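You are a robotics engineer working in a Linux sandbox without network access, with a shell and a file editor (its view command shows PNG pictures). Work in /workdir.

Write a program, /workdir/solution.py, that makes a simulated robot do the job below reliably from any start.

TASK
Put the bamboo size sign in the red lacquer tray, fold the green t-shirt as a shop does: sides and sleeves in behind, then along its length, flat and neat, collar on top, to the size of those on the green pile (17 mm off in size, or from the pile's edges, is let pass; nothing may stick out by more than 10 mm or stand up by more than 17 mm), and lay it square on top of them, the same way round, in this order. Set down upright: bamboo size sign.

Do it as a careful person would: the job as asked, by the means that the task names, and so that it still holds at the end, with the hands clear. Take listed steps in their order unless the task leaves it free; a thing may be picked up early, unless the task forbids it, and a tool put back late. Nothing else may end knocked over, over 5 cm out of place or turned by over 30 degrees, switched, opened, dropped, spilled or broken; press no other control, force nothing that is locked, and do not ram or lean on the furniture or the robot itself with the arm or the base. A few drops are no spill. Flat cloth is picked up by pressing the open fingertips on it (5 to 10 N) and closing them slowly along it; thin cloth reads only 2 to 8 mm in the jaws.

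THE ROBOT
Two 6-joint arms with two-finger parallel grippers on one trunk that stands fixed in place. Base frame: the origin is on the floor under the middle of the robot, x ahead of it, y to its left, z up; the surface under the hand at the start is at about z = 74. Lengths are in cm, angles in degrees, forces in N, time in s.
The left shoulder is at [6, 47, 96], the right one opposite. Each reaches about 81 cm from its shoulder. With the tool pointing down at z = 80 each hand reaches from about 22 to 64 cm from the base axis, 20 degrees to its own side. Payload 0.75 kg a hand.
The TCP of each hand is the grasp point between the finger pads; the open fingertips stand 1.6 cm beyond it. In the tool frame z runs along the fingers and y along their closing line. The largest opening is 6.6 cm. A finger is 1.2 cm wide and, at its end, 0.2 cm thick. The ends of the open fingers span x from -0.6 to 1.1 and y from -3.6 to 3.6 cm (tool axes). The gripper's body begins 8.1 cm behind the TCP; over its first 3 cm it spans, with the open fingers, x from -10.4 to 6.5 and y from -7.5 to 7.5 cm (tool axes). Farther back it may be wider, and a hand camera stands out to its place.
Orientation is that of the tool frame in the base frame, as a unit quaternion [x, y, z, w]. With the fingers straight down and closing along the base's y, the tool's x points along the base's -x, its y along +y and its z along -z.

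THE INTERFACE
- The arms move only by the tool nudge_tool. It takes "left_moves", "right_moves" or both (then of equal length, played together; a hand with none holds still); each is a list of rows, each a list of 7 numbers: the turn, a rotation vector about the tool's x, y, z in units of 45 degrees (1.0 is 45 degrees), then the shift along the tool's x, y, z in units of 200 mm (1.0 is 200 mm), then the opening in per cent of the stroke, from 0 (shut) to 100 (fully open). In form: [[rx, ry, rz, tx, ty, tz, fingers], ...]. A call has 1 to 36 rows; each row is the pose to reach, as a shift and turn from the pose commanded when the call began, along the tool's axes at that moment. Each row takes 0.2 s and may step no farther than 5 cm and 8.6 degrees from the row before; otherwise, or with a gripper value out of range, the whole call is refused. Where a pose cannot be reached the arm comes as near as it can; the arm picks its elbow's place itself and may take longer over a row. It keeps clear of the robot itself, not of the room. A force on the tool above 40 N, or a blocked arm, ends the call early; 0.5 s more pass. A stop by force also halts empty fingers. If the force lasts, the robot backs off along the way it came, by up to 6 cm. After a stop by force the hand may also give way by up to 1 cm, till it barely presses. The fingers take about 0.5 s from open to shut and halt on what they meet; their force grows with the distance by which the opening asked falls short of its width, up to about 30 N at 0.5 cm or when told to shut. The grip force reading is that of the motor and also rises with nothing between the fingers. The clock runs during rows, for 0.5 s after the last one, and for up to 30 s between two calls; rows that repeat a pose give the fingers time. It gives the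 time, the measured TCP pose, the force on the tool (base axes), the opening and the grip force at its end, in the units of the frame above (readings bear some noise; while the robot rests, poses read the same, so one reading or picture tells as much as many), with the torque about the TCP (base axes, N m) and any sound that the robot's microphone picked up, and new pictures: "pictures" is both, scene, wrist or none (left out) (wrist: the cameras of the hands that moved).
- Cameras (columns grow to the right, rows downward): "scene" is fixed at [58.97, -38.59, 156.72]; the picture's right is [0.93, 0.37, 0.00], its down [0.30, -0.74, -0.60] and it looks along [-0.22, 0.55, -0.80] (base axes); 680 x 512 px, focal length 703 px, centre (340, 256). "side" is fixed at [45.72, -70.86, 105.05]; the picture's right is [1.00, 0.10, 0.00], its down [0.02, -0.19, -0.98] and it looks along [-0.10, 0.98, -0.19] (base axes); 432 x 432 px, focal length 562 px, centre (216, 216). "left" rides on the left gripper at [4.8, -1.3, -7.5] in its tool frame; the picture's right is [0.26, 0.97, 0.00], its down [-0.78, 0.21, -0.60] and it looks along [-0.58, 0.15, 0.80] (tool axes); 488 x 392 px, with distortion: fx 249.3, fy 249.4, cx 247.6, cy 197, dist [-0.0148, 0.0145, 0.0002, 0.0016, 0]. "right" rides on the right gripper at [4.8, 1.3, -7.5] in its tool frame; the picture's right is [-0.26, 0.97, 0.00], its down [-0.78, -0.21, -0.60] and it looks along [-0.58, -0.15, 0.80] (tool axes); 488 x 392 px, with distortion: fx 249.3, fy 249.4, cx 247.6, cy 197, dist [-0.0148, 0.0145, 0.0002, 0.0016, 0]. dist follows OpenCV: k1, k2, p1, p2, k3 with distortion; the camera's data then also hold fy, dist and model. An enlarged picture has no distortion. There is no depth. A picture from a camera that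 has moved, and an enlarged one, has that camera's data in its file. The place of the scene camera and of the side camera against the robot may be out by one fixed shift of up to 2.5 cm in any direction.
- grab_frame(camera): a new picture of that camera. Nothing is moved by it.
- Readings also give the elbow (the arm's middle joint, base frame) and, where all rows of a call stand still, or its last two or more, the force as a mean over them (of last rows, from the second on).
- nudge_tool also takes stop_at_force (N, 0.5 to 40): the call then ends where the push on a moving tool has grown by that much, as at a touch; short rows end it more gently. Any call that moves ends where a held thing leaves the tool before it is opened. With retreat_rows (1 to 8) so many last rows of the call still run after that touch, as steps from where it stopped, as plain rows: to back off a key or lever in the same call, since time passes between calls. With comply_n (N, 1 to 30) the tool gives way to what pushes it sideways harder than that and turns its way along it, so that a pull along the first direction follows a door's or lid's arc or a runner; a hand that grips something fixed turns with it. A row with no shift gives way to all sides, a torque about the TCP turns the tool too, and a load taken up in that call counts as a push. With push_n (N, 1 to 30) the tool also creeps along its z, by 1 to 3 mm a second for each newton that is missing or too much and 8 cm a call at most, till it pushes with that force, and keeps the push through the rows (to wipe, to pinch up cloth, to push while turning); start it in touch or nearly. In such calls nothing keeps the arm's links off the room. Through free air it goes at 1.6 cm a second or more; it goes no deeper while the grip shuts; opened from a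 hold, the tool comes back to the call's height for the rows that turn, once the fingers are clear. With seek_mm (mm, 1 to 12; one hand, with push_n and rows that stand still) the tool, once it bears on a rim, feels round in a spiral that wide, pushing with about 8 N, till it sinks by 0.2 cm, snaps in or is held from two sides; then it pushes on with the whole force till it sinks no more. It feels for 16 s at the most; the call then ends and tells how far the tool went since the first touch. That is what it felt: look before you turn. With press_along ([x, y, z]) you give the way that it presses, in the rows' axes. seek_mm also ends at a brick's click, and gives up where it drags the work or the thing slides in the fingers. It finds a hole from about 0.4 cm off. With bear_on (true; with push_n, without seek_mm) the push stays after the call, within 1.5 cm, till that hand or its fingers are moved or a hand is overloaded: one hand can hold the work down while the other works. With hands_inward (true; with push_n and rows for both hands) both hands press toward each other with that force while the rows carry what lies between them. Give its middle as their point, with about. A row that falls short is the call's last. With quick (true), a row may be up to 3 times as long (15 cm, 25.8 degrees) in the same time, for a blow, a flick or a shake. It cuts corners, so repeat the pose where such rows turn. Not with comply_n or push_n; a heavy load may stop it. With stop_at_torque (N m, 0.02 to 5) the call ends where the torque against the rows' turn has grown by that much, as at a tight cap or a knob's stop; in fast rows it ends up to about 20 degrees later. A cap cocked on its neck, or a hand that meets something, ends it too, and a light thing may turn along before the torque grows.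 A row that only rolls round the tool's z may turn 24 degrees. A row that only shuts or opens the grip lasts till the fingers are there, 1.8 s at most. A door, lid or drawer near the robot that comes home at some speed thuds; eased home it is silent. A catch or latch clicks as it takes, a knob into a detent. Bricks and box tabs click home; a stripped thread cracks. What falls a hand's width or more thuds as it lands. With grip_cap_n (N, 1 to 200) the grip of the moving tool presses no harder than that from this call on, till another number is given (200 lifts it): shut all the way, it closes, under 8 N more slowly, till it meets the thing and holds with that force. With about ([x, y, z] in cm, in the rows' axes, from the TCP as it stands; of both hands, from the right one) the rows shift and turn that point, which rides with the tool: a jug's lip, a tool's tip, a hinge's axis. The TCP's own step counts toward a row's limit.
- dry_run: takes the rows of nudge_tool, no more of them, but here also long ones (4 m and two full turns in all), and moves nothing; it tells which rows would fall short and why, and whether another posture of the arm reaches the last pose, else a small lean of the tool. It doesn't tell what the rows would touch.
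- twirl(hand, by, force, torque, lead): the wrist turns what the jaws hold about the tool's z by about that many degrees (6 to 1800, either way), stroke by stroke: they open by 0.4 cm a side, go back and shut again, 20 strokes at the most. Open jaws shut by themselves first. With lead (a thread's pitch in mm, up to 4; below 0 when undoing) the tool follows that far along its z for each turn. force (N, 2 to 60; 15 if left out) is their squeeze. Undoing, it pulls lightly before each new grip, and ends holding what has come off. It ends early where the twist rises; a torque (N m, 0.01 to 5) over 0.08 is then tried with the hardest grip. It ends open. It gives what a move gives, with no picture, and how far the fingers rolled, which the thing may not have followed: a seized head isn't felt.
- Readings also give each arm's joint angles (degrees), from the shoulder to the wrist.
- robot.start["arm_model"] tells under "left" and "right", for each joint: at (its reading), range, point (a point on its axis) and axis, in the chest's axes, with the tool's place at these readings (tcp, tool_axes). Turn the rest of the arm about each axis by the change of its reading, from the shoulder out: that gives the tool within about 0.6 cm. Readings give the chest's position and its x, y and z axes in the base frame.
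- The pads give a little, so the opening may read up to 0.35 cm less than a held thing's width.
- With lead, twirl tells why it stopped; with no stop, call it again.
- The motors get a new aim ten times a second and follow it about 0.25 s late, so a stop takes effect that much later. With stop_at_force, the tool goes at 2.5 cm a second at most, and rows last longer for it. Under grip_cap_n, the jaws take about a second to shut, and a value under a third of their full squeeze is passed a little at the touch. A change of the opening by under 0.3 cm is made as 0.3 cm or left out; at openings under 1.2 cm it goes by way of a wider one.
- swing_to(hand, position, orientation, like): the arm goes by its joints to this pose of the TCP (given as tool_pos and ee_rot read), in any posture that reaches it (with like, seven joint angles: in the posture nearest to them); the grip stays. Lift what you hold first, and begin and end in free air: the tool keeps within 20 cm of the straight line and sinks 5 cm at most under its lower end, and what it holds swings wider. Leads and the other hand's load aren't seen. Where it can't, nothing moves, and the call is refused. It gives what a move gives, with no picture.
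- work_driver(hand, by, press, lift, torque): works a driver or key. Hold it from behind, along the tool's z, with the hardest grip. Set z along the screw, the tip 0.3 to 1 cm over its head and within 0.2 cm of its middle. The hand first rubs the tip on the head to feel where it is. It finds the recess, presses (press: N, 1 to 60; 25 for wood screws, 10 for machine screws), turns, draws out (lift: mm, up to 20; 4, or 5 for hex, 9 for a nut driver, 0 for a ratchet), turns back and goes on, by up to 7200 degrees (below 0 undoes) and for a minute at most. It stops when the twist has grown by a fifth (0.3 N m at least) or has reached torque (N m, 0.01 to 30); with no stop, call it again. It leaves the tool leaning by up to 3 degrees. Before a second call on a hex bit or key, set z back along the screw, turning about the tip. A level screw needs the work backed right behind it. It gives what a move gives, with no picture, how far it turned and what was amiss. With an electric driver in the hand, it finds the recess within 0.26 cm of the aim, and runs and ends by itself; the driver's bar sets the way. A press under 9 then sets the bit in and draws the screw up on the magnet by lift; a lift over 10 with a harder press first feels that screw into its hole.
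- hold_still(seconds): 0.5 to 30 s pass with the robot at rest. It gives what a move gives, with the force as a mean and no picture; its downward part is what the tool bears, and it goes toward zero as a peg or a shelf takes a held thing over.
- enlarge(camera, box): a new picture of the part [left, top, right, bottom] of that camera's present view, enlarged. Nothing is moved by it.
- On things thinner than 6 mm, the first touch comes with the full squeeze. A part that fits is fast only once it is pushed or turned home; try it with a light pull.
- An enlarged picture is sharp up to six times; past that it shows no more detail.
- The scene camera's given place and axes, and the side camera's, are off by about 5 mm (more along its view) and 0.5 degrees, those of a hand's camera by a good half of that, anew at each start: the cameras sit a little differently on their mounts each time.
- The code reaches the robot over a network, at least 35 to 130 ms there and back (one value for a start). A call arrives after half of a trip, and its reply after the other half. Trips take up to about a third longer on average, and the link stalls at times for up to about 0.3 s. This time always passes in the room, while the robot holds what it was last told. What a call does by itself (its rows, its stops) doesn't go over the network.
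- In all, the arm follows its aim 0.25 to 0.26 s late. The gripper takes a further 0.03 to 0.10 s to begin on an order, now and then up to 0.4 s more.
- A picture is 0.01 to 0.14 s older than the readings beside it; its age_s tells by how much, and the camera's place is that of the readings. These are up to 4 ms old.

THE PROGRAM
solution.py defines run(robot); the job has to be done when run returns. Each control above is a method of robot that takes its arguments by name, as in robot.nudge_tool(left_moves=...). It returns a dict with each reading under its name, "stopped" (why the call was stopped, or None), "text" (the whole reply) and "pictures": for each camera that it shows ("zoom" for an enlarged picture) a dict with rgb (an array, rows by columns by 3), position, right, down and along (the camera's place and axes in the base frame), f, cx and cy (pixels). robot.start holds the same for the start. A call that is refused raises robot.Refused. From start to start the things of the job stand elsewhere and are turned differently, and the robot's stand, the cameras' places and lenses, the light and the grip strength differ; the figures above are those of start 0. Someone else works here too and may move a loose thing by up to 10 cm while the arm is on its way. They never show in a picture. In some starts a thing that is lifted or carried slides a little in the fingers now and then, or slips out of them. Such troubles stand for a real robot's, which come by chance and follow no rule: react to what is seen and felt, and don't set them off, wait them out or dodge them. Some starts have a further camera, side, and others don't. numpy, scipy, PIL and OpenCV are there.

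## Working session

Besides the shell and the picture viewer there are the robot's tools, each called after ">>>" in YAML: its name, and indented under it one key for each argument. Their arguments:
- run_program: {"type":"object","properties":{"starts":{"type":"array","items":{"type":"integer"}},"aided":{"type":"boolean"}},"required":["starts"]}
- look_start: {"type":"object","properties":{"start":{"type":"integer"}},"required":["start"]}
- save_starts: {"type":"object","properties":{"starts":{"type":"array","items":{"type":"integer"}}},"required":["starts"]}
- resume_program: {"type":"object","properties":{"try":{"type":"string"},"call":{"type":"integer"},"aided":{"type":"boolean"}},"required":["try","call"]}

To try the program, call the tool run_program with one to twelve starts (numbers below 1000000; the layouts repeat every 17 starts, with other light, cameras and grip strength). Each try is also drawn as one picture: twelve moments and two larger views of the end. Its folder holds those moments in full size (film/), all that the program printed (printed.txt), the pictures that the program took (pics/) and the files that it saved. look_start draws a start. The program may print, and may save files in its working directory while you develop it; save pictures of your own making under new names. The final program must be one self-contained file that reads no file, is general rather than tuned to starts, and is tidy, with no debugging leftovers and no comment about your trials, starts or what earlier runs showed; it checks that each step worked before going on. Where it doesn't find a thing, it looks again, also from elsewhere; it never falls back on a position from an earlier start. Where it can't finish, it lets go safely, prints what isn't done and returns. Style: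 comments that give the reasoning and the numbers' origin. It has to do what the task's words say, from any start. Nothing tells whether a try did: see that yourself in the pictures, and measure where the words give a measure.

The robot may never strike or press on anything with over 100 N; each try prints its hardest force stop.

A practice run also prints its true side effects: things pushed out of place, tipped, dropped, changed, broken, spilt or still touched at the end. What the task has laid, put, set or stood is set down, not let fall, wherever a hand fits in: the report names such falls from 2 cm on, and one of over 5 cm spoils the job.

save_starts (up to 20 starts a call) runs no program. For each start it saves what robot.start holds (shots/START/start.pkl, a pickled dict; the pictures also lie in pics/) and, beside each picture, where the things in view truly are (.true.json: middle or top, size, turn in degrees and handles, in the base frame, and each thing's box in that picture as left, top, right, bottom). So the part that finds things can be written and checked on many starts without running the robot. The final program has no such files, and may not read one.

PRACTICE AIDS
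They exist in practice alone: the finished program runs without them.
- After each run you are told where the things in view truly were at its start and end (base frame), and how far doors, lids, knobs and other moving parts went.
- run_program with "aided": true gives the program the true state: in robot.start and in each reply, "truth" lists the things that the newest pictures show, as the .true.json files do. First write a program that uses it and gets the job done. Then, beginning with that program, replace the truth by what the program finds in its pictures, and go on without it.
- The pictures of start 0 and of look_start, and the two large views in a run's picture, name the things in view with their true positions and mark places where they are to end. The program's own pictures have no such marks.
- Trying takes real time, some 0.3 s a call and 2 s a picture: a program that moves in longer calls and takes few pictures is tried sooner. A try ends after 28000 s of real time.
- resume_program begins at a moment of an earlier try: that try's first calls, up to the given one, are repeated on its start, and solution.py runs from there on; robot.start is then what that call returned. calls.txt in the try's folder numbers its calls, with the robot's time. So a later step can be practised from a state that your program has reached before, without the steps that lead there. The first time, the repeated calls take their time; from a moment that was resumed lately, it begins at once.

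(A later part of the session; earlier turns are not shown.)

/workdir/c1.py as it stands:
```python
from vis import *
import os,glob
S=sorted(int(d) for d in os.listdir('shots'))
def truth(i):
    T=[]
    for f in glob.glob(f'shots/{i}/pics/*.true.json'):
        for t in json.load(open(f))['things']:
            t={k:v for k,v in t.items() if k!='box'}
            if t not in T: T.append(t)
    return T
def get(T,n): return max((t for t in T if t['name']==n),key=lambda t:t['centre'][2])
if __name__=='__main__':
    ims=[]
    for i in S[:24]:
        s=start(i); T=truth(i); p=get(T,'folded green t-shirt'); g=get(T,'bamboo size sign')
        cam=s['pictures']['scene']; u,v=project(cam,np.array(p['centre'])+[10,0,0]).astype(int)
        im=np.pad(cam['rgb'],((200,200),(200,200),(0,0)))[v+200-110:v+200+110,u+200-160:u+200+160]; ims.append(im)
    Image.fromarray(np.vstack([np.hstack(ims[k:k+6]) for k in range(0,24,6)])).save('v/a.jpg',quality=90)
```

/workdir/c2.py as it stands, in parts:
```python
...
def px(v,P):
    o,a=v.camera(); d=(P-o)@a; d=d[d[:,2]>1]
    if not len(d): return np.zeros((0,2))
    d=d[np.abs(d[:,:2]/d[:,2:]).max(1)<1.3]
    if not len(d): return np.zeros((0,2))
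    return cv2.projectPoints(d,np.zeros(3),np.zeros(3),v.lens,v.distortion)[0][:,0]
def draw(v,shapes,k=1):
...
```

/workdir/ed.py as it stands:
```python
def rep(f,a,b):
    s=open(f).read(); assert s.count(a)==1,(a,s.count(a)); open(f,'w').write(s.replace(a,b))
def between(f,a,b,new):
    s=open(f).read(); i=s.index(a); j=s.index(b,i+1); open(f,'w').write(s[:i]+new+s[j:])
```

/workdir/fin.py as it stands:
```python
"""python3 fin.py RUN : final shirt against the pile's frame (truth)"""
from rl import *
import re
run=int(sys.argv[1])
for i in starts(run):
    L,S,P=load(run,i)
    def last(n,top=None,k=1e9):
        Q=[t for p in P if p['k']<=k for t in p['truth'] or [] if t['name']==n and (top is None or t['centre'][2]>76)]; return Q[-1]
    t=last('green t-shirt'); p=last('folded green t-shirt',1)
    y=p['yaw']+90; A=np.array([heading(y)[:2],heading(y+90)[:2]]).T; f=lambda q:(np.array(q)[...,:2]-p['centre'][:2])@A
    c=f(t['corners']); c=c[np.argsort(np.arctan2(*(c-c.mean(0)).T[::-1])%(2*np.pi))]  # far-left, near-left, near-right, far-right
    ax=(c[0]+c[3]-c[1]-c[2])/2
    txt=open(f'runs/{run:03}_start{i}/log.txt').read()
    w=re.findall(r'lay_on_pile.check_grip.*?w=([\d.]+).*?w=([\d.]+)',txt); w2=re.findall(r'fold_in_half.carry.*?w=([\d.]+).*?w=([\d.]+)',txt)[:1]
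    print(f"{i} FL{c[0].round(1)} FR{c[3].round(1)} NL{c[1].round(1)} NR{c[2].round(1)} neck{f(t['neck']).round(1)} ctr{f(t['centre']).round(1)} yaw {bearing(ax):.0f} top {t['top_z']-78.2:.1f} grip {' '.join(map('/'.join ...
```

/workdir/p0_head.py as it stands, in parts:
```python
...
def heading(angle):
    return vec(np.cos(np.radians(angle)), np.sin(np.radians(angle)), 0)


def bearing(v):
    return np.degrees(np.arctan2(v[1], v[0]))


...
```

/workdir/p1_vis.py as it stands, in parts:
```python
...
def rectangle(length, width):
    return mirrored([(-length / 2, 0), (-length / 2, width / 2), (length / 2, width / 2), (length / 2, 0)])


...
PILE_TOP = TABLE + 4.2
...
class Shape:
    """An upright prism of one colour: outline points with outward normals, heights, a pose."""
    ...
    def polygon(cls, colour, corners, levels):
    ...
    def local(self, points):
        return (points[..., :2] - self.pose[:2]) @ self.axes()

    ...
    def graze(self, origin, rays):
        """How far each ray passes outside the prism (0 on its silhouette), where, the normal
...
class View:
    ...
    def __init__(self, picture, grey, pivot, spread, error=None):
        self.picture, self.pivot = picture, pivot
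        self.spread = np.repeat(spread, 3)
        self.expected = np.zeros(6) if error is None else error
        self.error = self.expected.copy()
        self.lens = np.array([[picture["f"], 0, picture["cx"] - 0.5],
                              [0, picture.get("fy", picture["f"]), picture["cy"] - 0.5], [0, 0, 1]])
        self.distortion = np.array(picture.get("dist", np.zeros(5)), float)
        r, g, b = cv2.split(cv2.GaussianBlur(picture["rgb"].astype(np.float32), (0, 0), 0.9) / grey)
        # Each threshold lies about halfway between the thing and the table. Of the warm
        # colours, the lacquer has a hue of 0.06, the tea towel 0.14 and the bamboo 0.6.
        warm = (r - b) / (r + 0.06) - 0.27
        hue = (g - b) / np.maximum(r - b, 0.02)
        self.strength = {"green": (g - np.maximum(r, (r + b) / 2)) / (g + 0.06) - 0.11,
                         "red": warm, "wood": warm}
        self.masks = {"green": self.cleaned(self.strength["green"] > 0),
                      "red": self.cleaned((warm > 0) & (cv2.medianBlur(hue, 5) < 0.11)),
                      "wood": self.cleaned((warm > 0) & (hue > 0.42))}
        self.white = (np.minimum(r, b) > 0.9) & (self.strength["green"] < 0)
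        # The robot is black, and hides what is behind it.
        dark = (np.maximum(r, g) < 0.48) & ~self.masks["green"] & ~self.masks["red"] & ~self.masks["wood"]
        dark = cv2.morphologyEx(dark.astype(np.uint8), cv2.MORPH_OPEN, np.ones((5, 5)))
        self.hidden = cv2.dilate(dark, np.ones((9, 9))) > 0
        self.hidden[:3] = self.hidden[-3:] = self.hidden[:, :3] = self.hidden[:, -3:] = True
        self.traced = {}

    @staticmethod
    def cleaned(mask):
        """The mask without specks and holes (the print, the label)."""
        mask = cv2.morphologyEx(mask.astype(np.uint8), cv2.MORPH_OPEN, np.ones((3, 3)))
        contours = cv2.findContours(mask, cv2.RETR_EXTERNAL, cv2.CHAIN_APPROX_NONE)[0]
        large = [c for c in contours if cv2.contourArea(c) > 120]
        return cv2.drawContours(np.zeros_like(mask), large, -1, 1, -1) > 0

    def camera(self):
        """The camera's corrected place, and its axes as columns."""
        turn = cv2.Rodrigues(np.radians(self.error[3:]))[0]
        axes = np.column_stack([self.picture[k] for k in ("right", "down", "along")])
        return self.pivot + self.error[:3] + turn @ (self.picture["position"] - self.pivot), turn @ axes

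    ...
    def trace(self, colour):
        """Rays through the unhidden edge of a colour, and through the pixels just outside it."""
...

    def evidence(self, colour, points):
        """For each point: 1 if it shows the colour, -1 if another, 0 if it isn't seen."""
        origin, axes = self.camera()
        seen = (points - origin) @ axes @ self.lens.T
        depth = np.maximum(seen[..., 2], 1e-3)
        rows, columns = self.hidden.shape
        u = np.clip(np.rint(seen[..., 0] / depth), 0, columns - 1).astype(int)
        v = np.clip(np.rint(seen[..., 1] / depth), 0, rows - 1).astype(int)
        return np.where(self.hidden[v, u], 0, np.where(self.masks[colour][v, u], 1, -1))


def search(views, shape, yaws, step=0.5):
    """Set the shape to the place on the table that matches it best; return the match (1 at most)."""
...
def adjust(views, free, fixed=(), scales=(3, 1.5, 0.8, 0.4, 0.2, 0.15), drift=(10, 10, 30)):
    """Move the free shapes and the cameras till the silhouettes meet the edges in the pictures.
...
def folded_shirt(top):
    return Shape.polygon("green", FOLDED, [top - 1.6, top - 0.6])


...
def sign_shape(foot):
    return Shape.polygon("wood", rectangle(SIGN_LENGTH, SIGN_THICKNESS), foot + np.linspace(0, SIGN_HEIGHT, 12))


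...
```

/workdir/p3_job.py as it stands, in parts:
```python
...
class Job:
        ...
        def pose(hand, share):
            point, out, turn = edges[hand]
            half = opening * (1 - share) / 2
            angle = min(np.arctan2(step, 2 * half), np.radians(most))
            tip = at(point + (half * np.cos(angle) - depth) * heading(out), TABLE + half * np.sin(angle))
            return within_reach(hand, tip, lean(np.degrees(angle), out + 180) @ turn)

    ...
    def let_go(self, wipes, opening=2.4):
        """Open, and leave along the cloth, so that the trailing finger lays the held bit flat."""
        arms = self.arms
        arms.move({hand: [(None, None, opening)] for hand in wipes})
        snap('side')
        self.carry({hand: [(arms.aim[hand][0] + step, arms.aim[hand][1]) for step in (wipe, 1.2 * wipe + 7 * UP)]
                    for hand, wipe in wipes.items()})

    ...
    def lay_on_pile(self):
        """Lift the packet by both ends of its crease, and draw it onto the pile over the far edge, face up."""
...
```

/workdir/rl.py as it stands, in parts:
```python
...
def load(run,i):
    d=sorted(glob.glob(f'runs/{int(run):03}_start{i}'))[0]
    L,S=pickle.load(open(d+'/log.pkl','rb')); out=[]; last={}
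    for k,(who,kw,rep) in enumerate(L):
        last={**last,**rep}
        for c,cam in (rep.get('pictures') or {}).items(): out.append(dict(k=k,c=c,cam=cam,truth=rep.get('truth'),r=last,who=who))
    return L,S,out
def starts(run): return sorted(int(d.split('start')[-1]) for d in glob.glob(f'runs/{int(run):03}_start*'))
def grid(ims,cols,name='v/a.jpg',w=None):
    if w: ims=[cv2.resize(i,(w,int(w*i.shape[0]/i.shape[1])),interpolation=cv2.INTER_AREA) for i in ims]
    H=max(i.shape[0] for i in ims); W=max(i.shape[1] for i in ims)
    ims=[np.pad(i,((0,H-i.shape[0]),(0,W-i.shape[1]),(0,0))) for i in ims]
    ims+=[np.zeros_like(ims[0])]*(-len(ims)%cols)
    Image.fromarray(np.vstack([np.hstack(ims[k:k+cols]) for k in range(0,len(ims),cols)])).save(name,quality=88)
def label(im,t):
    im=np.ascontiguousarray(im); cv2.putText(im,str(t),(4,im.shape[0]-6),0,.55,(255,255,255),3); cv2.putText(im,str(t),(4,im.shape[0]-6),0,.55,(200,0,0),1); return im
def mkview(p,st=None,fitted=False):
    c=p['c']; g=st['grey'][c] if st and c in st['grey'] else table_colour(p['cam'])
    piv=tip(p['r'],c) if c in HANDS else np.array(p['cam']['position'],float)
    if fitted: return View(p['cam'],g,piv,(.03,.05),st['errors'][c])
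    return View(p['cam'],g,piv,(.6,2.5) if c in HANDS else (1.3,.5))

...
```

```bash
cd /workdir && grep -ho "\] [a-z_.]* t=[0-9.]* STOP=[^|]*" runs/*/log.txt | sed 's/t=[0-9.]*//; s/row [0-9]*/row N/; s/[0-9][0-9.]* N/N/; s/[0-9][0-9.]* cm/X cm/g' | cut -c1-260 | sort | uniq -c | sort -rn | head -20; grep -ho "(row [0-9]*: [^;]*;" runs/01[3-6]*/log.txt | sed 's/row [0-9]*//' | sort | uniq -c; cat t14.py t15.py t16.py | cut -c1-260; python3 fin.py 16
```

```text
      2 ] attempt.fetch_pile.push_pile  STOP=stopped in row N (left hand): the force on the tool passed its limit at N (the readings are from after the stop); the commanded pose is now the measured one 
      1 ] turn_strip.slide.carry  STOP=stopped in row N (left hand): the force on the tool passed its limit at N (the readings are from after the stop); the commanded pose is now the measured one 
      1 ] fold_in_half.clamp.shut  STOP=stopped in row N (left hand): the force on the tool passed its limit at N (the readings are from after the stop); the commanded pose is now the measured one 
      1 ] fold_first_side.pinch.shut  STOP=stopped in row N (left hand): the held thing left the tool; the commanded pose is now the measured one 
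      1 ] clamp.press.shift  STOP=stopped in row N (left hand): the force on the tool passed its limit at N (the readings are from after the stop) (hand on the other arm); the commanded pose is now the measured one 
      1 ] clamp.hover.travel  STOP=stopped in row N (left hand): the force on the tool passed its limit at N (the readings are from after the stop) (hand on the other arm); the commanded pose is now the measured one 
      1 ] attempt.lay_on_pile.carry  STOP=stopped in row N (left hand): the held thing left the tool; the commanded pose is now the measured one 
      1 ] _run_code.fold_first_side.carry  STOP=stopped in row N (right hand): the held thing left the tool; the commanded pose is now the measured one 
     14 (: joint 2 at its end (1 is at the shoulder);
      1 (: joint 6 at its end (1 is at the shoulder);
      7 (: the arm would meet the robot's body;
from rl import *
run=int(sys.argv[1])
for i in starts(run):
    L,S,P=load(run,i)
    def T(k): return [t for p in P if p['k']<=k for t in p['truth'] or [] if t['name']=='green t-shirt'][-1]
    K={s[0]:s[1] for s in S}
    t=T(K['turn_strip']); c=np.array(t['corners'])[:,:2]; c=c[np.argsort(c[:,1])]; h,n=c[:2].mean(0),c[2:].mean(0); ax=(n-h)/np.linalg.norm(n-h); lf=np.array([ax[1],-ax[0]])
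    nb=(t['neck'][:2]-h)@lf; oc=(np.array(t['own_corners'])[:2,:2]-h)
    g=[r for w,kw,r in L if w=='fold_in_half.clamp.shut'][-1]; e=[r for w,kw,r in L if w=='attempt.fold_in_half.let_go'][-1]
    n0,n1=T(K['fold_in_half'])['neck'],T(K['fetch_pile'])['neck']; pose=[s[2]['poses'][0] for s in S if s[0]=='fetch_pile'][0]
    f=lambda r:(tip(r,'left')-tip(r,'right'))[:2].round(1); m=lambda r:((tip(r,'left')+tip(r,'right'))/2)[:2].round(1)
    print(i,f"W {abs((c[0]-c[1])@lf):.1f} {abs((c[2]-c[3])@lf):.1f} neckbase {nb:.1f} flaps {(oc@lf).round(1)} {(oc@ax).round(1)} top {t['top_z']} | yaw {pose[2]-180:.1f} grip {m(g)} d {f(g)} end {m(e)} d {f(e)} neck {n0[1]:.1f}->{n1[1]:.1f} off {m(e)[1]-n1[1]
from rl import *
run=int(sys.argv[1])
for i in starts(run):
    L,S,P=load(run,i)
    R=lambda n,k=-1:[r for w,kw,r in L if w==n][k]
    d=lambda r:(tip(r,'left')-tip(r,'right')).round(1); z=lambda r:(round(tip(r,'left')[2]-74,1),round(tip(r,'right')[2]-74,1)); w=lambda r:f"{r['left_width']}/{r['right_width']}"
    g=R('fold_first_side.pinch.shut'); a=R('attempt.fold_first_side.carry',0); b=R('attempt.fold_first_side.carry',1)
    c=R('fold_second_side.clamp.shut'); e=R('attempt.fold_second_side.carry')
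    print(i,'first',d(g),d(a),d(b),w(a),'z %s %s'%z(b),'| second',d(c),d(e),w(e),'z %s %s'%z(e),'F',np.round(e['left_force']),np.round(e['right_force']))
from rl import *
run=int(sys.argv[1])
for i in starts(run):
    L,S,P=load(run,i)
    def T(k):
        t=[t for p in P if p['k']<=k for t in p['truth'] or [] if t['name']=='folded green t-shirt' and t['centre'][2]>76][-1]; return vec(*t['centre'][:2],t['yaw']+90)
    K={s[0]:s for s in S}
    if 'lay_on_pile' not in K: continue
    a,b=K['fetch_pile'],K['lay_on_pile']
    print(i,'home',T(0),'err',(a[2]['poses'][3]-T(a[1])).round(1),'| fetched',T(b[1]),'err',(b[2]['poses'][3]-T(b[1])).round(1),'| moved in lay',(T(K['return_pile'][1])-T(b[1])).round(1),'| back',(T(1e9)-T(0)).round(1))
100 FL[7.5 9.5] FR[ 8.7 -7.4] NL[-13.    8.2] NR[-12.3  -9.3] neck[8.6 0.5] ctr[-2.9  0.3] yaw 4 top 2.9 grip 0.84/0.87 hem 0.32/0.58
101 FL[  8.5 -23.5] FR[  9.9 -40.6] NL[-12.4 -25. ] NR[-11.6 -41.1] neck[-12.4 -33. ] ctr[ -0.3 -32.5] yaw 3 top 0.3 grip  hem 0.27/0.31
102 FL[8.6 9.9] FR[ 8.6 -8.8] NL[-11.6   9.2] NR[-12.   -8.4] neck[9.8 0.9] ctr[-2.1  0.3] yaw 0 top 2.9 grip 0.73/0.86 hem 0.46/0.36
103 FL[8.5 9.8] FR[ 9.7 -9. ] NL[-13.1   8.3] NR[-12.2  -8.9] neck[10. -1.] ctr[-2.8  0.4] yaw 2 top 3.1 grip 0.73/0.8 hem 0.27/0.34
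104 FL[9.3 9.4] FR[10.1 -8.2] NL[-10.8   9.3] NR[-12.1  -9. ] neck[ 9.7 -2.6] ctr[-1.9 -0. ] yaw 1 top 3.4 grip 0.73/0.88 hem 0.39/0.36
105 FL[ 8.4 10.9] FR[ 9.1 -8.6] NL[-11.8   6.1] NR[-10.4 -10.8] neck[10.6  1.2] ctr[-1.8 -0.3] yaw 10 top 4.5 grip 0.78/0.84 hem 0.67/0.34
106 FL[9.2 8. ] FR[ 9.2 -6.1] NL[-13.2   8.7] NR[-12.2  -9.5] neck[8.5 2.5] ctr[-3.2  0.6] yaw 4 top 2.8 grip 0.89/0.84 hem 0.46/0.35
107 FL[9.3 9.2] FR[ 9.5 -8.8] NL[-10.8   9. ] NR[-12.1  -8.9] neck[ 9.9 -0.7] ctr[-2.   0.1] yaw 0 top 3.2 grip 0.75/0.77 hem 0.42/0.34
108 FL[9.1 9.7] FR[ 8.6 -8.3] NL[-11.5   9.6] NR[-12.8  -9.1] neck[ 9.3 -0.2] ctr[-2.5  0.4] yaw 1 top 3.3 grip 0.82/0.86 hem 0.76/0.33
109 FL[7.8 9.9] FR[ 9.2 -8. ] NL[-12.3   8.6] NR[-12.8  -8.4] neck[9.1 0. ] ctr[-2.6  0.1] yaw 2 top 3.1 grip 0.86/0.86 hem 0.36/0.4
110 FL[10.5  8.9] FR[10.3 -9.7] NL[-10.1   8.9] NR[-10.8  -8.3] neck[11.3 -1. ] ctr[-0.6  0. ] yaw -2 top 3.0 grip 0.82/0.86 hem 0.3/0.36
112 FL[9.7 9. ] FR[ 8.9 -9. ] NL[-11.3   8.6] NR[-12.1  -8.1] neck[ 9.9 -0. ] ctr[-2.4 -0.3] yaw -1 top 3.6 grip 0.77/0.83 hem 0.38/0.61
```

```bash
cd /workdir && cat c2.py | head -30; cat > t18.py <<'E'
"""before and after the pat; template fit of the laid shirt; stray edges at hovers"""
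from rl import *
run=int(sys.argv[1])
for i in starts(run):
    L,S,P=load(run,i); K={s[0]:s for s in S}
    if 'return_pile' not in K: continue
    def T(k,n='green t-shirt'): return [t for p in P if p['k']<=k for t in p['truth'] or [] if t['name']==n and (n[0]=='g' or t['centre'][2]>76)][-1]
    k0=[k for k,l in enumerate(L) if l[0]=='attempt.lay_on_pile.let_go'][-1]; k1=[k for k,l in enumerate(L) if l[0]=='lay_on_pile.let_go.carry'][-1]+2; k2=K['return_pile'][1]
    p=T(k2,'folded green t-shirt'); y=p['yaw']+90; A=np.array([heading(y)[:2],heading(y+90)[:2]]).T; f=lambda q:(np.array(q)[...,:2]-p['centre'][:2])@A
    near=lambda t:np.sort(f(t['corners'])[:,0])[:2].mean().round(1)
    st=K['return_pile'][2]; V=[mkview(q,st,True) for q in P if 'lay_on_pile.look' in q['who']]
    pile=[folded_shirt(PILE_TOP),folded_shirt(PILE_TOP-2.1)]
    for s,q in zip(pile,st['poses'][3:]): s.pose=q.copy()
    top=folded_shirt(PILE_TOP+2.6); top.pose=pile[0].pose.copy()
    seen=adjust(V,[top],pile,scales=(1.5,.8,.4,.3),drift=(2,2,6))
    t=T(k2); c=f(t['corners']); c=c[np.argsort(np.arctan2(*(c-c.mean(0)).T[::-1])%(2*np.pi))]; ax=(c[0]+c[3]-c[1]-c[2])/2
    print(i,'top',[round(T(k)['top_z']-78.2,1) for k in (k0-1,k0+1,k1,k2)],'near',[float(near(T(k))) for k in (k0-1,k1,k2)],'| fit',pile[0].local(top.pose).round(1),round(top.yaw-pile[0].yaw,1),np.round(seen,2),'true',(c.mean(0)+[1.1,0]).round(1),round(bearing(ax),1),t.get('size'))
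E
python3 t18.py 16
```

```text
from c1 import S,truth,get,start
from PIL import Image
import time,sys
exec(open('p0_head.py').read()+open('p1_vis.py').read())
def tip(s,h):
    return np.array(s[h+'_tool_pos'])+1.6*Rotation.from_quat(s[h+'_ee_rot']).as_matrix()[:,2]
def true_shapes(T):
    sh,p1,p0,tr,sg=flat_shirt(),folded_shirt(PILE_TOP),folded_shirt(PILE_TOP-2.1),tray_shape(),sign_shape(PILE_TOP)
    t=get(T,'green t-shirt'); c=np.array(t['own_corners']); O=(c[0]+c[1])/2; sh.pose=vec(O[0],O[1],bearing(np.array(t['neck'])-O))
    F=sorted((t for t in T if t['name']=='folded green t-shirt'),key=lambda t:-t['centre'][2])
    for s,t in zip((p1,p0),F): s.pose=vec(*t['centre'][:2],t['yaw']+90)
    for s,n in ((tr,'lacquer tray'),(sg,'bamboo size sign')):
        t=get(T,n); s.pose=vec(*t['centre'][:2],t['yaw'])
    return [sh,p1,p0,tr,sg]
def px(v,P):
    o,a=v.camera(); d=(P-o)@a; d=d[d[:,2]>1]
    if not len(d): return np.zeros((0,2))
    d=d[np.abs(d[:,:2]/d[:,2:]).max(1)<1.3]
    if not len(d): return np.zeros((0,2))
    return cv2.projectPoints(d,np.zeros(3),np.zeros(3),v.lens,v.distortion)[0][:,0]
def draw(v,shapes,k=1):
    im=cv2.resize(v.picture['rgb'],None,fx=k,fy=k,interpolation=cv2.INTER_CUBIC)
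    def dots(P,c):
        for u,w in np.rint((P+.5)*k-.5).astype(int):
            if 0<=u<im.shape[1] and 0<=w<im.shape[0]: im[w,u]=c
    for s in shapes:
        for z in {s.levels[0],s.levels[-1]}:
            P=s.points[::2]@s.axes().T+s.pose[:2]; dots(px(v,np.column_stack([P,np.full(len(P),z)])),(255,0,255))
    o,a=v.camera()
    for c,col in (('green',(255,255,0)),('red',(0,255,255)),('wood',(0,0,255))):
100 top [4.8, 4.3, 3.0, 2.9] near [-8.4, -12.6, -12.5] | fit [-1.6  0.5] 2.0 [0.67 0.18 0.56] true [-1.1  0.2] 4.7 None
102 top [4.3, 4.0, 3.0, 3.0] near [-8.8, -11.6, -11.9] | fit [-1.3  0.4] -0.5 [0.71 0.23 0.45] true [-0.5  0.4] 0.6 None
103 top [5.3, 5.4, 3.1, 3.1] near [-9.4, -12.7, -12.7] | fit [ 0.3 -0.1] -1.5 [0.73 0.01 0.48] true [-0.8 -0. ] 1.8 None
104 top [4.8, 4.5, 3.4, 3.4] near [-8.9, -11.8, -11.5] | fit [-1.1 -0.7] -1.6 [0.56 0.07 0.57] true [0.2 0.1] 2.3 None
105 top [4.7, 4.6, 4.6, 4.6] near [-8.5, -11.1, -11.1] | fit [-0.5 -0.8] 4.3 [0.84 0.26 0.19] true [-0.1 -0.7] 9.6 None
106 top [4.7, 4.9, 3.5, 2.8] near [-8.5, -11.8, -12.8] | fit [-2.   0.9] 1.0 [0.67 0.13 0.46] true [-0.7  0.3] 3.5 None
107 top [5.9, 5.3, 3.2, 3.2] near [-8.0, -11.5, -11.6] | fit [-1.2  0.5] -1.0 [0.66 0.17 0.48] true [-0.   0.1] 0.3 None
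108 top [4.8, 4.3, 3.4, 3.3] near [-8.7, -12.1, -12.1] | fit [-1.4  1. ] -2.7 [0.52 0.08 0.43] true [-0.6  0.4] 1.1 None
109 top [4.9, 4.6, 3.5, 3.1] near [-9.7, -11.8, -12.6] | fit [-0.5  0.2] 2.2 [0.49 0.07 0.59] true [-0.9  0.6] 2.9 None
110 top [5.1, 4.8, 3.0, 3.0] near [-7.7, -10.3, -10.4] | fit [ 1.2 -0.3] -2.7 [0.61 0.   0.18] true [ 1.  -0.1] -2.1 None
112 top [5.7, 5.3, 4.1, 3.6] near [-8.4, -11.5, -11.8] | fit [-1.5  0. ] -2.2 [0.71 0.16 0.66] true [-0.2  0.1] -0.6 None
```

```bash
cd /workdir && python3 - <<'E'
from ed import *
rep('p1_vis.py','''    def evidence(self, colour, points):''','''    def strays(self, shapes):
        """The share of the edges in the shapes' colour that lie over 1 cm from all their silhouettes."""
        origin, axes = self.camera()
        rays = self.trace(shapes[0].colour)[0] @ axes.T
        if not len(rays):
            return 1.0
        grazes = [shape.graze(origin, rays) for shape in shapes]
        return np.mean(np.min([np.hypot(g[0], g[3]) for g in grazes], 0) > 1)

    def evidence(self, colour, points):''')
E
cat > t19.py <<'E'
from rl import *
for run in map(int,sys.argv[1:]):
  for i in starts(run):
    L,S,P=load(run,i); st=S[1][2]; o=f'{i}'
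    for w in ('survey.look','move_sign.look'):
        Q=[p for p in P if w in p['who']][-3:]
        if len(Q)<3: continue
        t=[t for q in Q for t in q['truth'] or [] if 'sign' in t['name']][-1]
        for foot in (PILE_TOP,74.5):
            V=[mkview(q,st,True) for q in Q]; s=sign_shape(foot); m=search(V[::2],s,range(-180,0,10)); c=adjust(V,[s])[0]
            o+=f" | {m:.2f} {c:.2f} {' '.join('%.2f'%v.strays([s]) for v in V)} e{np.linalg.norm(s.pose[:2]-t['centre'][:2]):.1f}"
        o+=' |'
    print(o)
E
python3 t19.py 15 16
```

```text
0 | 0.84 1.00 0.00 0.14 0.31 e0.4 | 0.65 0.93 0.00 0.51 0.73 e1.0 | | 0.74 0.67 0.47 0.51 0.58 e0.7 | 0.77 0.82 0.26 0.38 0.43 e0.4 |
5 | 0.80 1.00 0.00 0.10 0.10 e0.5 | 0.74 0.90 0.12 0.55 0.28 e1.5 | | 0.79 0.63 0.56 0.80 0.23 e3.2 | 0.83 0.77 0.28 0.37 0.24 e0.8 |
6 | 0.81 1.00 0.00 0.05 0.39 e0.5 | 0.66 0.95 0.00 0.47 0.77 e1.1 | | 0.69 0.71 0.36 0.50 0.56 e0.8 | 0.71 1.00 0.31 0.19 0.37 e0.9 |
18 | 0.81 1.00 0.00 0.14 0.00 e0.5 | 0.85 1.00 0.00 0.51 0.27 e1.5 | | 0.71 0.92 0.49 0.71 0.14 e2.3 | 0.72 1.00 0.25 0.41 0.00 e0.7 |
19 | 0.61 1.00 0.00 0.10 0.32 e0.7 | 0.52 0.94 0.00 0.51 0.59 e1.2 | | 0.81 0.69 0.31 0.77 0.56 e2.3 | 0.77 0.57 0.35 0.72 0.44 e3.3 |
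29 | 0.81 1.00 0.00 0.18 0.00 e0.7 | 0.85 0.95 0.00 0.55 0.27 e1.4 | | 0.78 0.69 0.34 0.72 0.32 e1.2 | 0.80 0.96 0.31 0.51 0.20 e0.9 |
39 | 0.84 1.00 0.00 0.12 0.37 e0.6 | 0.70 0.96 0.00 0.53 0.79 e1.1 | | 0.70 0.90 0.36 0.53 0.53 e0.9 | 0.73 1.00 0.27 0.36 0.43 e0.9 |
44 | 0.81 1.00 0.00 0.27 0.00 e0.6 | 0.79 0.96 0.00 0.65 0.27 e1.9 | | 0.80 0.56 0.55 0.79 0.24 e2.9 | 0.82 0.52 0.33 0.48 0.25 e1.9 |
50 | 0.85 1.00 0.10 0.14 0.11 e0.7 | 0.78 0.95 0.10 0.53 0.27 e2.2 | | 0.75 0.61 0.54 0.70 0.24 e1.6 | 0.75 0.81 0.32 0.40 0.24 e0.8 |
51 | 0.82 1.00 0.00 0.10 0.00 e0.5 | 0.64 0.97 0.00 0.50 0.71 e2.0 | | 0.72 0.95 0.36 0.59 0.00 e0.8 | 0.71 1.00 0.27 0.38 0.00 e0.8 |
56 | 0.84 1.00 0.00 0.07 0.41 e0.8 | 0.67 0.94 0.00 0.47 0.71 e1.2 | | 0.76 0.68 0.36 0.57 0.61 e0.9 | 0.79 0.91 0.28 0.31 0.40 e1.1 |
68 | 0.85 1.00 0.00 0.12 0.41 e0.8 | 0.68 0.93 0.00 0.51 0.64 e0.9 | | 0.74 0.69 0.39 0.56 0.66 e1.2 | 0.80 0.80 0.27 0.44 0.53 e0.8 |
100 | 0.87 1.00 0.00 1.00 0.00 e0.2 | 0.75 0.93 0.00 1.00 0.34 e1.1 | | 0.78 0.66 0.44 0.48 0.38 e0.8 | 0.80 0.80 0.23 0.36 0.23 e0.4 |
101 | 0.82 1.00 0.09 0.12 0.40 e0.3 | 0.56 0.84 0.10 0.50 0.78 e1.3 | | 0.72 0.71 0.43 0.53 0.65 e0.4 | 0.73 0.81 0.33 0.40 0.50 e0.2 |
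102 | 0.80 1.00 0.00 0.11 0.70 e0.4 | 0.62 0.95 0.00 0.50 0.87 e1.4 | | 0.72 0.45 0.51 0.83 0.90 e0.9 | 0.76 0.43 0.43 0.46 0.81 e2.3 |
103 | 0.86 1.00 0.00 0.16 0.46 e0.3 | 0.70 0.93 0.00 0.50 0.65 e1.1 | | 0.77 0.67 0.40 0.56 0.72 e0.5 | 0.78 0.81 0.22 0.42 0.62 e0.4 |
104 | 0.83 1.00 0.00 0.05 0.22 e0.5 | 0.75 0.95 0.00 0.54 0.42 e0.9 | | 0.74 0.88 0.41 0.84 0.36 e1.6 | 0.70 1.00 0.25 0.41 0.24 e0.9 |
105 | 0.50 1.00 0.00 0.10 0.26 e0.5 | 0.47 0.99 0.00 0.46 0.35 e0.9 | | 0.78 0.67 0.30 0.79 0.56 e1.5 | 0.59 0.61 0.37 0.63 0.54 e3.1 |
106 | 0.86 1.00 0.00 0.09 0.06 e0.2 | 0.72 0.93 0.00 0.52 0.37 e1.1 | | 0.75 0.70 0.51 0.55 0.44 e0.4 | 0.81 0.96 0.10 0.51 0.27 e0.1 |
107 | 0.83 1.00 0.00 0.07 0.44 e0.4 | 0.70 0.96 0.00 0.45 0.80 e1.0 | | 0.67 0.95 0.39 0.51 0.57 e1.0 | 0.69 1.00 0.27 0.40 0.46 e0.6 |
108 | 0.84 1.00 0.00 0.07 0.61 e0.4 | 0.71 0.94 0.00 0.46 0.75 e1.0 | | 0.72 0.69 0.36 0.48 0.74 e0.6 | 0.76 0.86 0.29 0.30 0.61 e0.6 |
109 | 0.86 1.00 0.00 0.09 0.38 e0.3 | 0.68 0.96 0.00 0.47 0.76 e1.1 | | 0.60 0.89 0.50 0.56 0.52 e1.1 | 0.64 1.00 0.29 0.36 0.39 e0.4 |
110 | 0.88 1.00 0.00 0.17 0.47 e0.6 | 0.80 0.98 0.00 0.50 0.47 e1.2 | | 0.77 0.69 0.39 0.59 0.59 e1.5 | 0.85 1.00 0.16 0.34 0.59 e0.7 |
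112 | 0.82 1.00 0.00 0.22 0.48 e0.1 | 0.64 0.93 0.00 0.57 0.81 e1.2 | | 0.74 0.66 0.37 0.56 0.65 e0.2 | 0.75 0.84 0.27 0.44 0.47 e0.2 |
```

```bash
cd /workdir && cat > t20.py <<'E'
from rl import *
ims=[]
for run,i in ((15,19),(16,105),(16,102),(15,44),(16,106)):
    L,S,P=load(run,i); st=S[1][2]
    Q=[p for p in P if 'move_sign.look' in p['who']][-3:]
    t=[t for q in Q for t in q['truth'] or [] if 'sign' in t['name']][-1]
    V=[mkview(q,st,True) for q in Q]; s=sign_shape(74.5); search(V[::2],s,range(-180,0,10)); adjust(V,[s])
    for v in V:
        u,w=(px(v,np.array([t['centre']]))[0]*3).astype(int); im=np.pad(draw(v,[s],3),((200,200),(200,200),(0,0))); ims.append(label(im[w+50:w+350,u+30:u+370].copy(),i))
ims=ims[0::3]+ims[1::3]+ims[2::3]
grid(ims,5)
E
python3 t20.py
```

```text
(no output)
```

View /workdir/v/a.jpg

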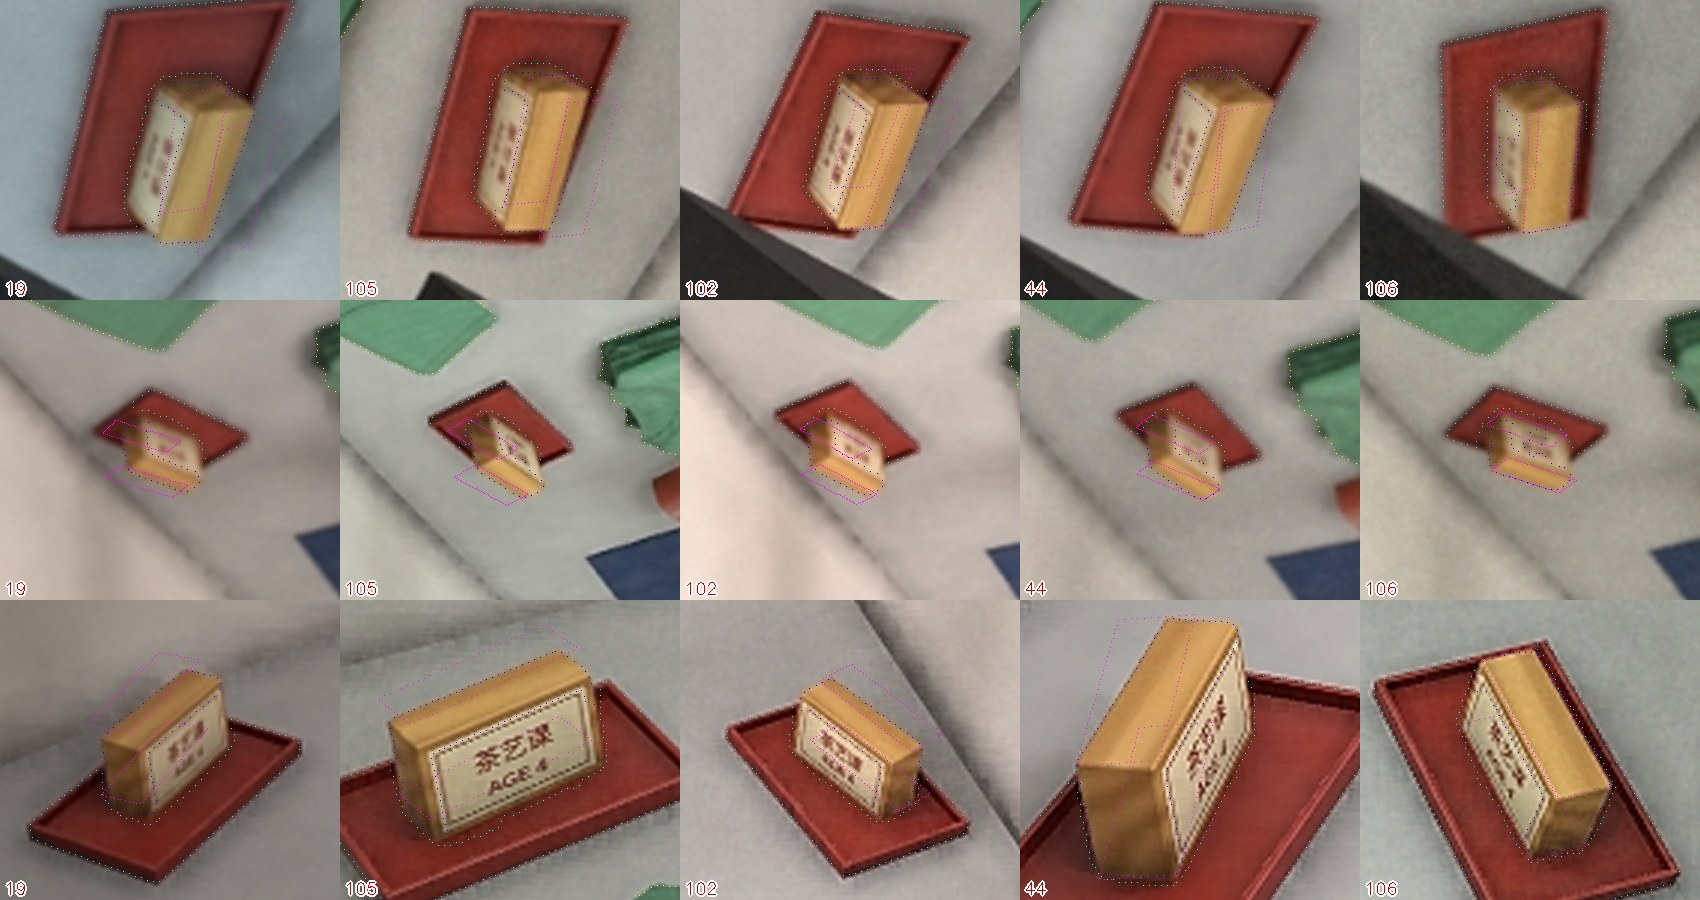

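```bash
cd /workdir && python3 - <<'E'
from ed import *
rep('p1_vis.py','''"wood": self.cleaned((warm > 0) & (hue > 0.42))}''','''"wood": self.cleaned((warm > 0) & (hue > 0.42), convex=True)}''')
between('p1_vis.py','    def cleaned(mask):','    def camera(self):','''    def cleaned(mask, convex=False):
        """The mask without specks and holes (the print), and if convex without notches (the label)."""
        mask = cv2.morphologyEx(mask.astype(np.uint8), cv2.MORPH_OPEN, np.ones((3, 3)))
        contours = cv2.findContours(mask, cv2.RETR_EXTERNAL, cv2.CHAIN_APPROX_NONE)[0]
        large = [cv2.convexHull(c) if convex else c for c in contours if cv2.contourArea(c) > 120]
        return cv2.drawContours(np.zeros_like(mask), large, -1, 1, -1) > 0

''')
rep('t19.py',"        o+=' |'","""        V=[mkview(q,st,True) for q in Q]; s=Shape.polygon('wood',rectangle(9,5.5),(PILE_TOP if 'survey' in w else 74.5)+np.linspace(0,3,8)); m=search(V[::2],s,range(-180,0,10)); c=adjust(V,[s])[0]
        o+=f" lying {' '.join('%.2f'%v.strays([s]) for v in V)} |" """)
E
python3 t19.py 15 16 | cut -d'|' -f1,2,6
```

```text
0 | 0.83 1.00 0.00 0.14 0.31 e0.4 | 0.79 0.93 0.15 0.31 0.30 e0.5 lying 0.31 0.72 0.67 
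5 | 0.84 1.00 0.00 0.10 0.00 e0.6 | 0.80 0.91 0.03 0.30 0.03 e1.1 lying 0.27 0.64 0.47 
6 | 0.81 1.00 0.00 0.05 0.40 e0.5 | 0.76 1.00 0.00 0.16 0.44 e1.0 lying 0.08 0.59 0.71 
18 | 0.82 1.00 0.00 0.14 0.00 e0.5 | 0.79 1.00 0.05 0.35 0.00 e0.8 lying 0.34 0.68 0.47 
19 | 0.79 1.00 0.00 0.10 0.22 e0.7 | 0.75 0.83 0.11 0.34 0.14 e1.8 lying 0.40 0.57 0.50 
29 | 0.86 1.00 0.00 0.18 0.00 e0.8 | 0.79 1.00 0.03 0.31 0.00 e1.0 lying 0.26 0.62 0.46 
39 | 0.85 1.00 0.00 0.15 0.36 e0.6 | 0.80 1.00 0.14 0.30 0.42 e0.9 lying 0.22 0.70 0.64 
44 | 0.82 1.00 0.00 0.21 0.00 e0.6 | 0.80 0.95 0.01 0.38 0.00 e1.4 lying 0.43 0.68 0.48 
50 | 0.86 1.00 0.09 0.14 0.11 e0.7 | 0.81 0.91 0.20 0.37 0.12 e0.8 lying 0.38 0.82 0.50 
51 | 0.83 1.00 0.00 0.10 0.00 e0.5 | 0.81 1.00 0.12 0.36 0.00 e0.9 lying 0.36 0.78 0.31 
56 | 0.85 1.00 0.00 0.08 0.45 e0.7 | 0.84 1.00 0.12 0.30 0.45 e1.1 lying 0.20 0.70 0.71 
68 | 0.86 1.00 0.00 0.12 0.38 e0.8 | 0.77 0.86 0.17 0.31 0.39 e0.9 lying 0.33 0.69 0.69 
100 | 0.89 1.00 0.00 1.00 0.00 e0.2 | 0.80 0.96 0.00 0.28 0.08 e0.5 lying 0.33 0.56 0.43 
101 | 0.84 1.00 0.11 0.12 0.37 e0.3 | 0.76 0.89 0.24 0.37 0.35 e0.3 lying 0.31 0.74 0.70 
102 | 0.81 1.00 0.00 0.12 0.59 e0.4 | 0.71 0.80 0.15 0.39 0.68 e0.6 lying 0.38 0.61 0.84 
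103 | 0.86 1.00 0.00 0.16 0.46 e0.2 | 0.79 0.89 0.00 0.34 0.54 e0.4 lying 0.36 0.55 0.72 
104 | 0.84 1.00 0.00 0.08 0.22 e0.5 | 0.78 1.00 0.13 0.33 0.24 e0.9 lying 0.27 0.85 0.58 
105 | 0.68 1.00 0.00 0.10 0.00 e0.5 | 0.72 0.80 0.10 0.28 0.20 e1.0 lying 0.28 0.64 0.19 
106 | 0.87 1.00 0.00 0.09 0.05 e0.2 | 0.82 1.00 0.00 0.21 0.09 e0.2 lying 0.47 0.40 0.44 
107 | 0.84 1.00 0.00 0.08 0.44 e0.4 | 0.78 1.00 0.16 0.30 0.46 e0.6 lying 0.28 0.73 0.67 
108 | 0.86 1.00 0.00 0.04 0.60 e0.4 | 0.81 1.00 0.12 0.24 0.61 e0.6 lying 0.22 0.73 0.82 
109 | 0.86 1.00 0.00 0.09 0.40 e0.3 | 0.74 1.00 0.16 0.32 0.41 e0.4 lying 0.27 0.65 0.68 
110 | 0.88 1.00 0.00 0.17 0.48 e0.6 | 0.86 1.00 0.03 0.27 0.60 e0.7 lying 0.36 0.57 0.67 
112 | 0.83 1.00 0.00 0.20 0.30 e0.1 | 0.78 1.00 0.15 0.43 0.44 e0.3 lying 0.39 0.76 0.74 
```

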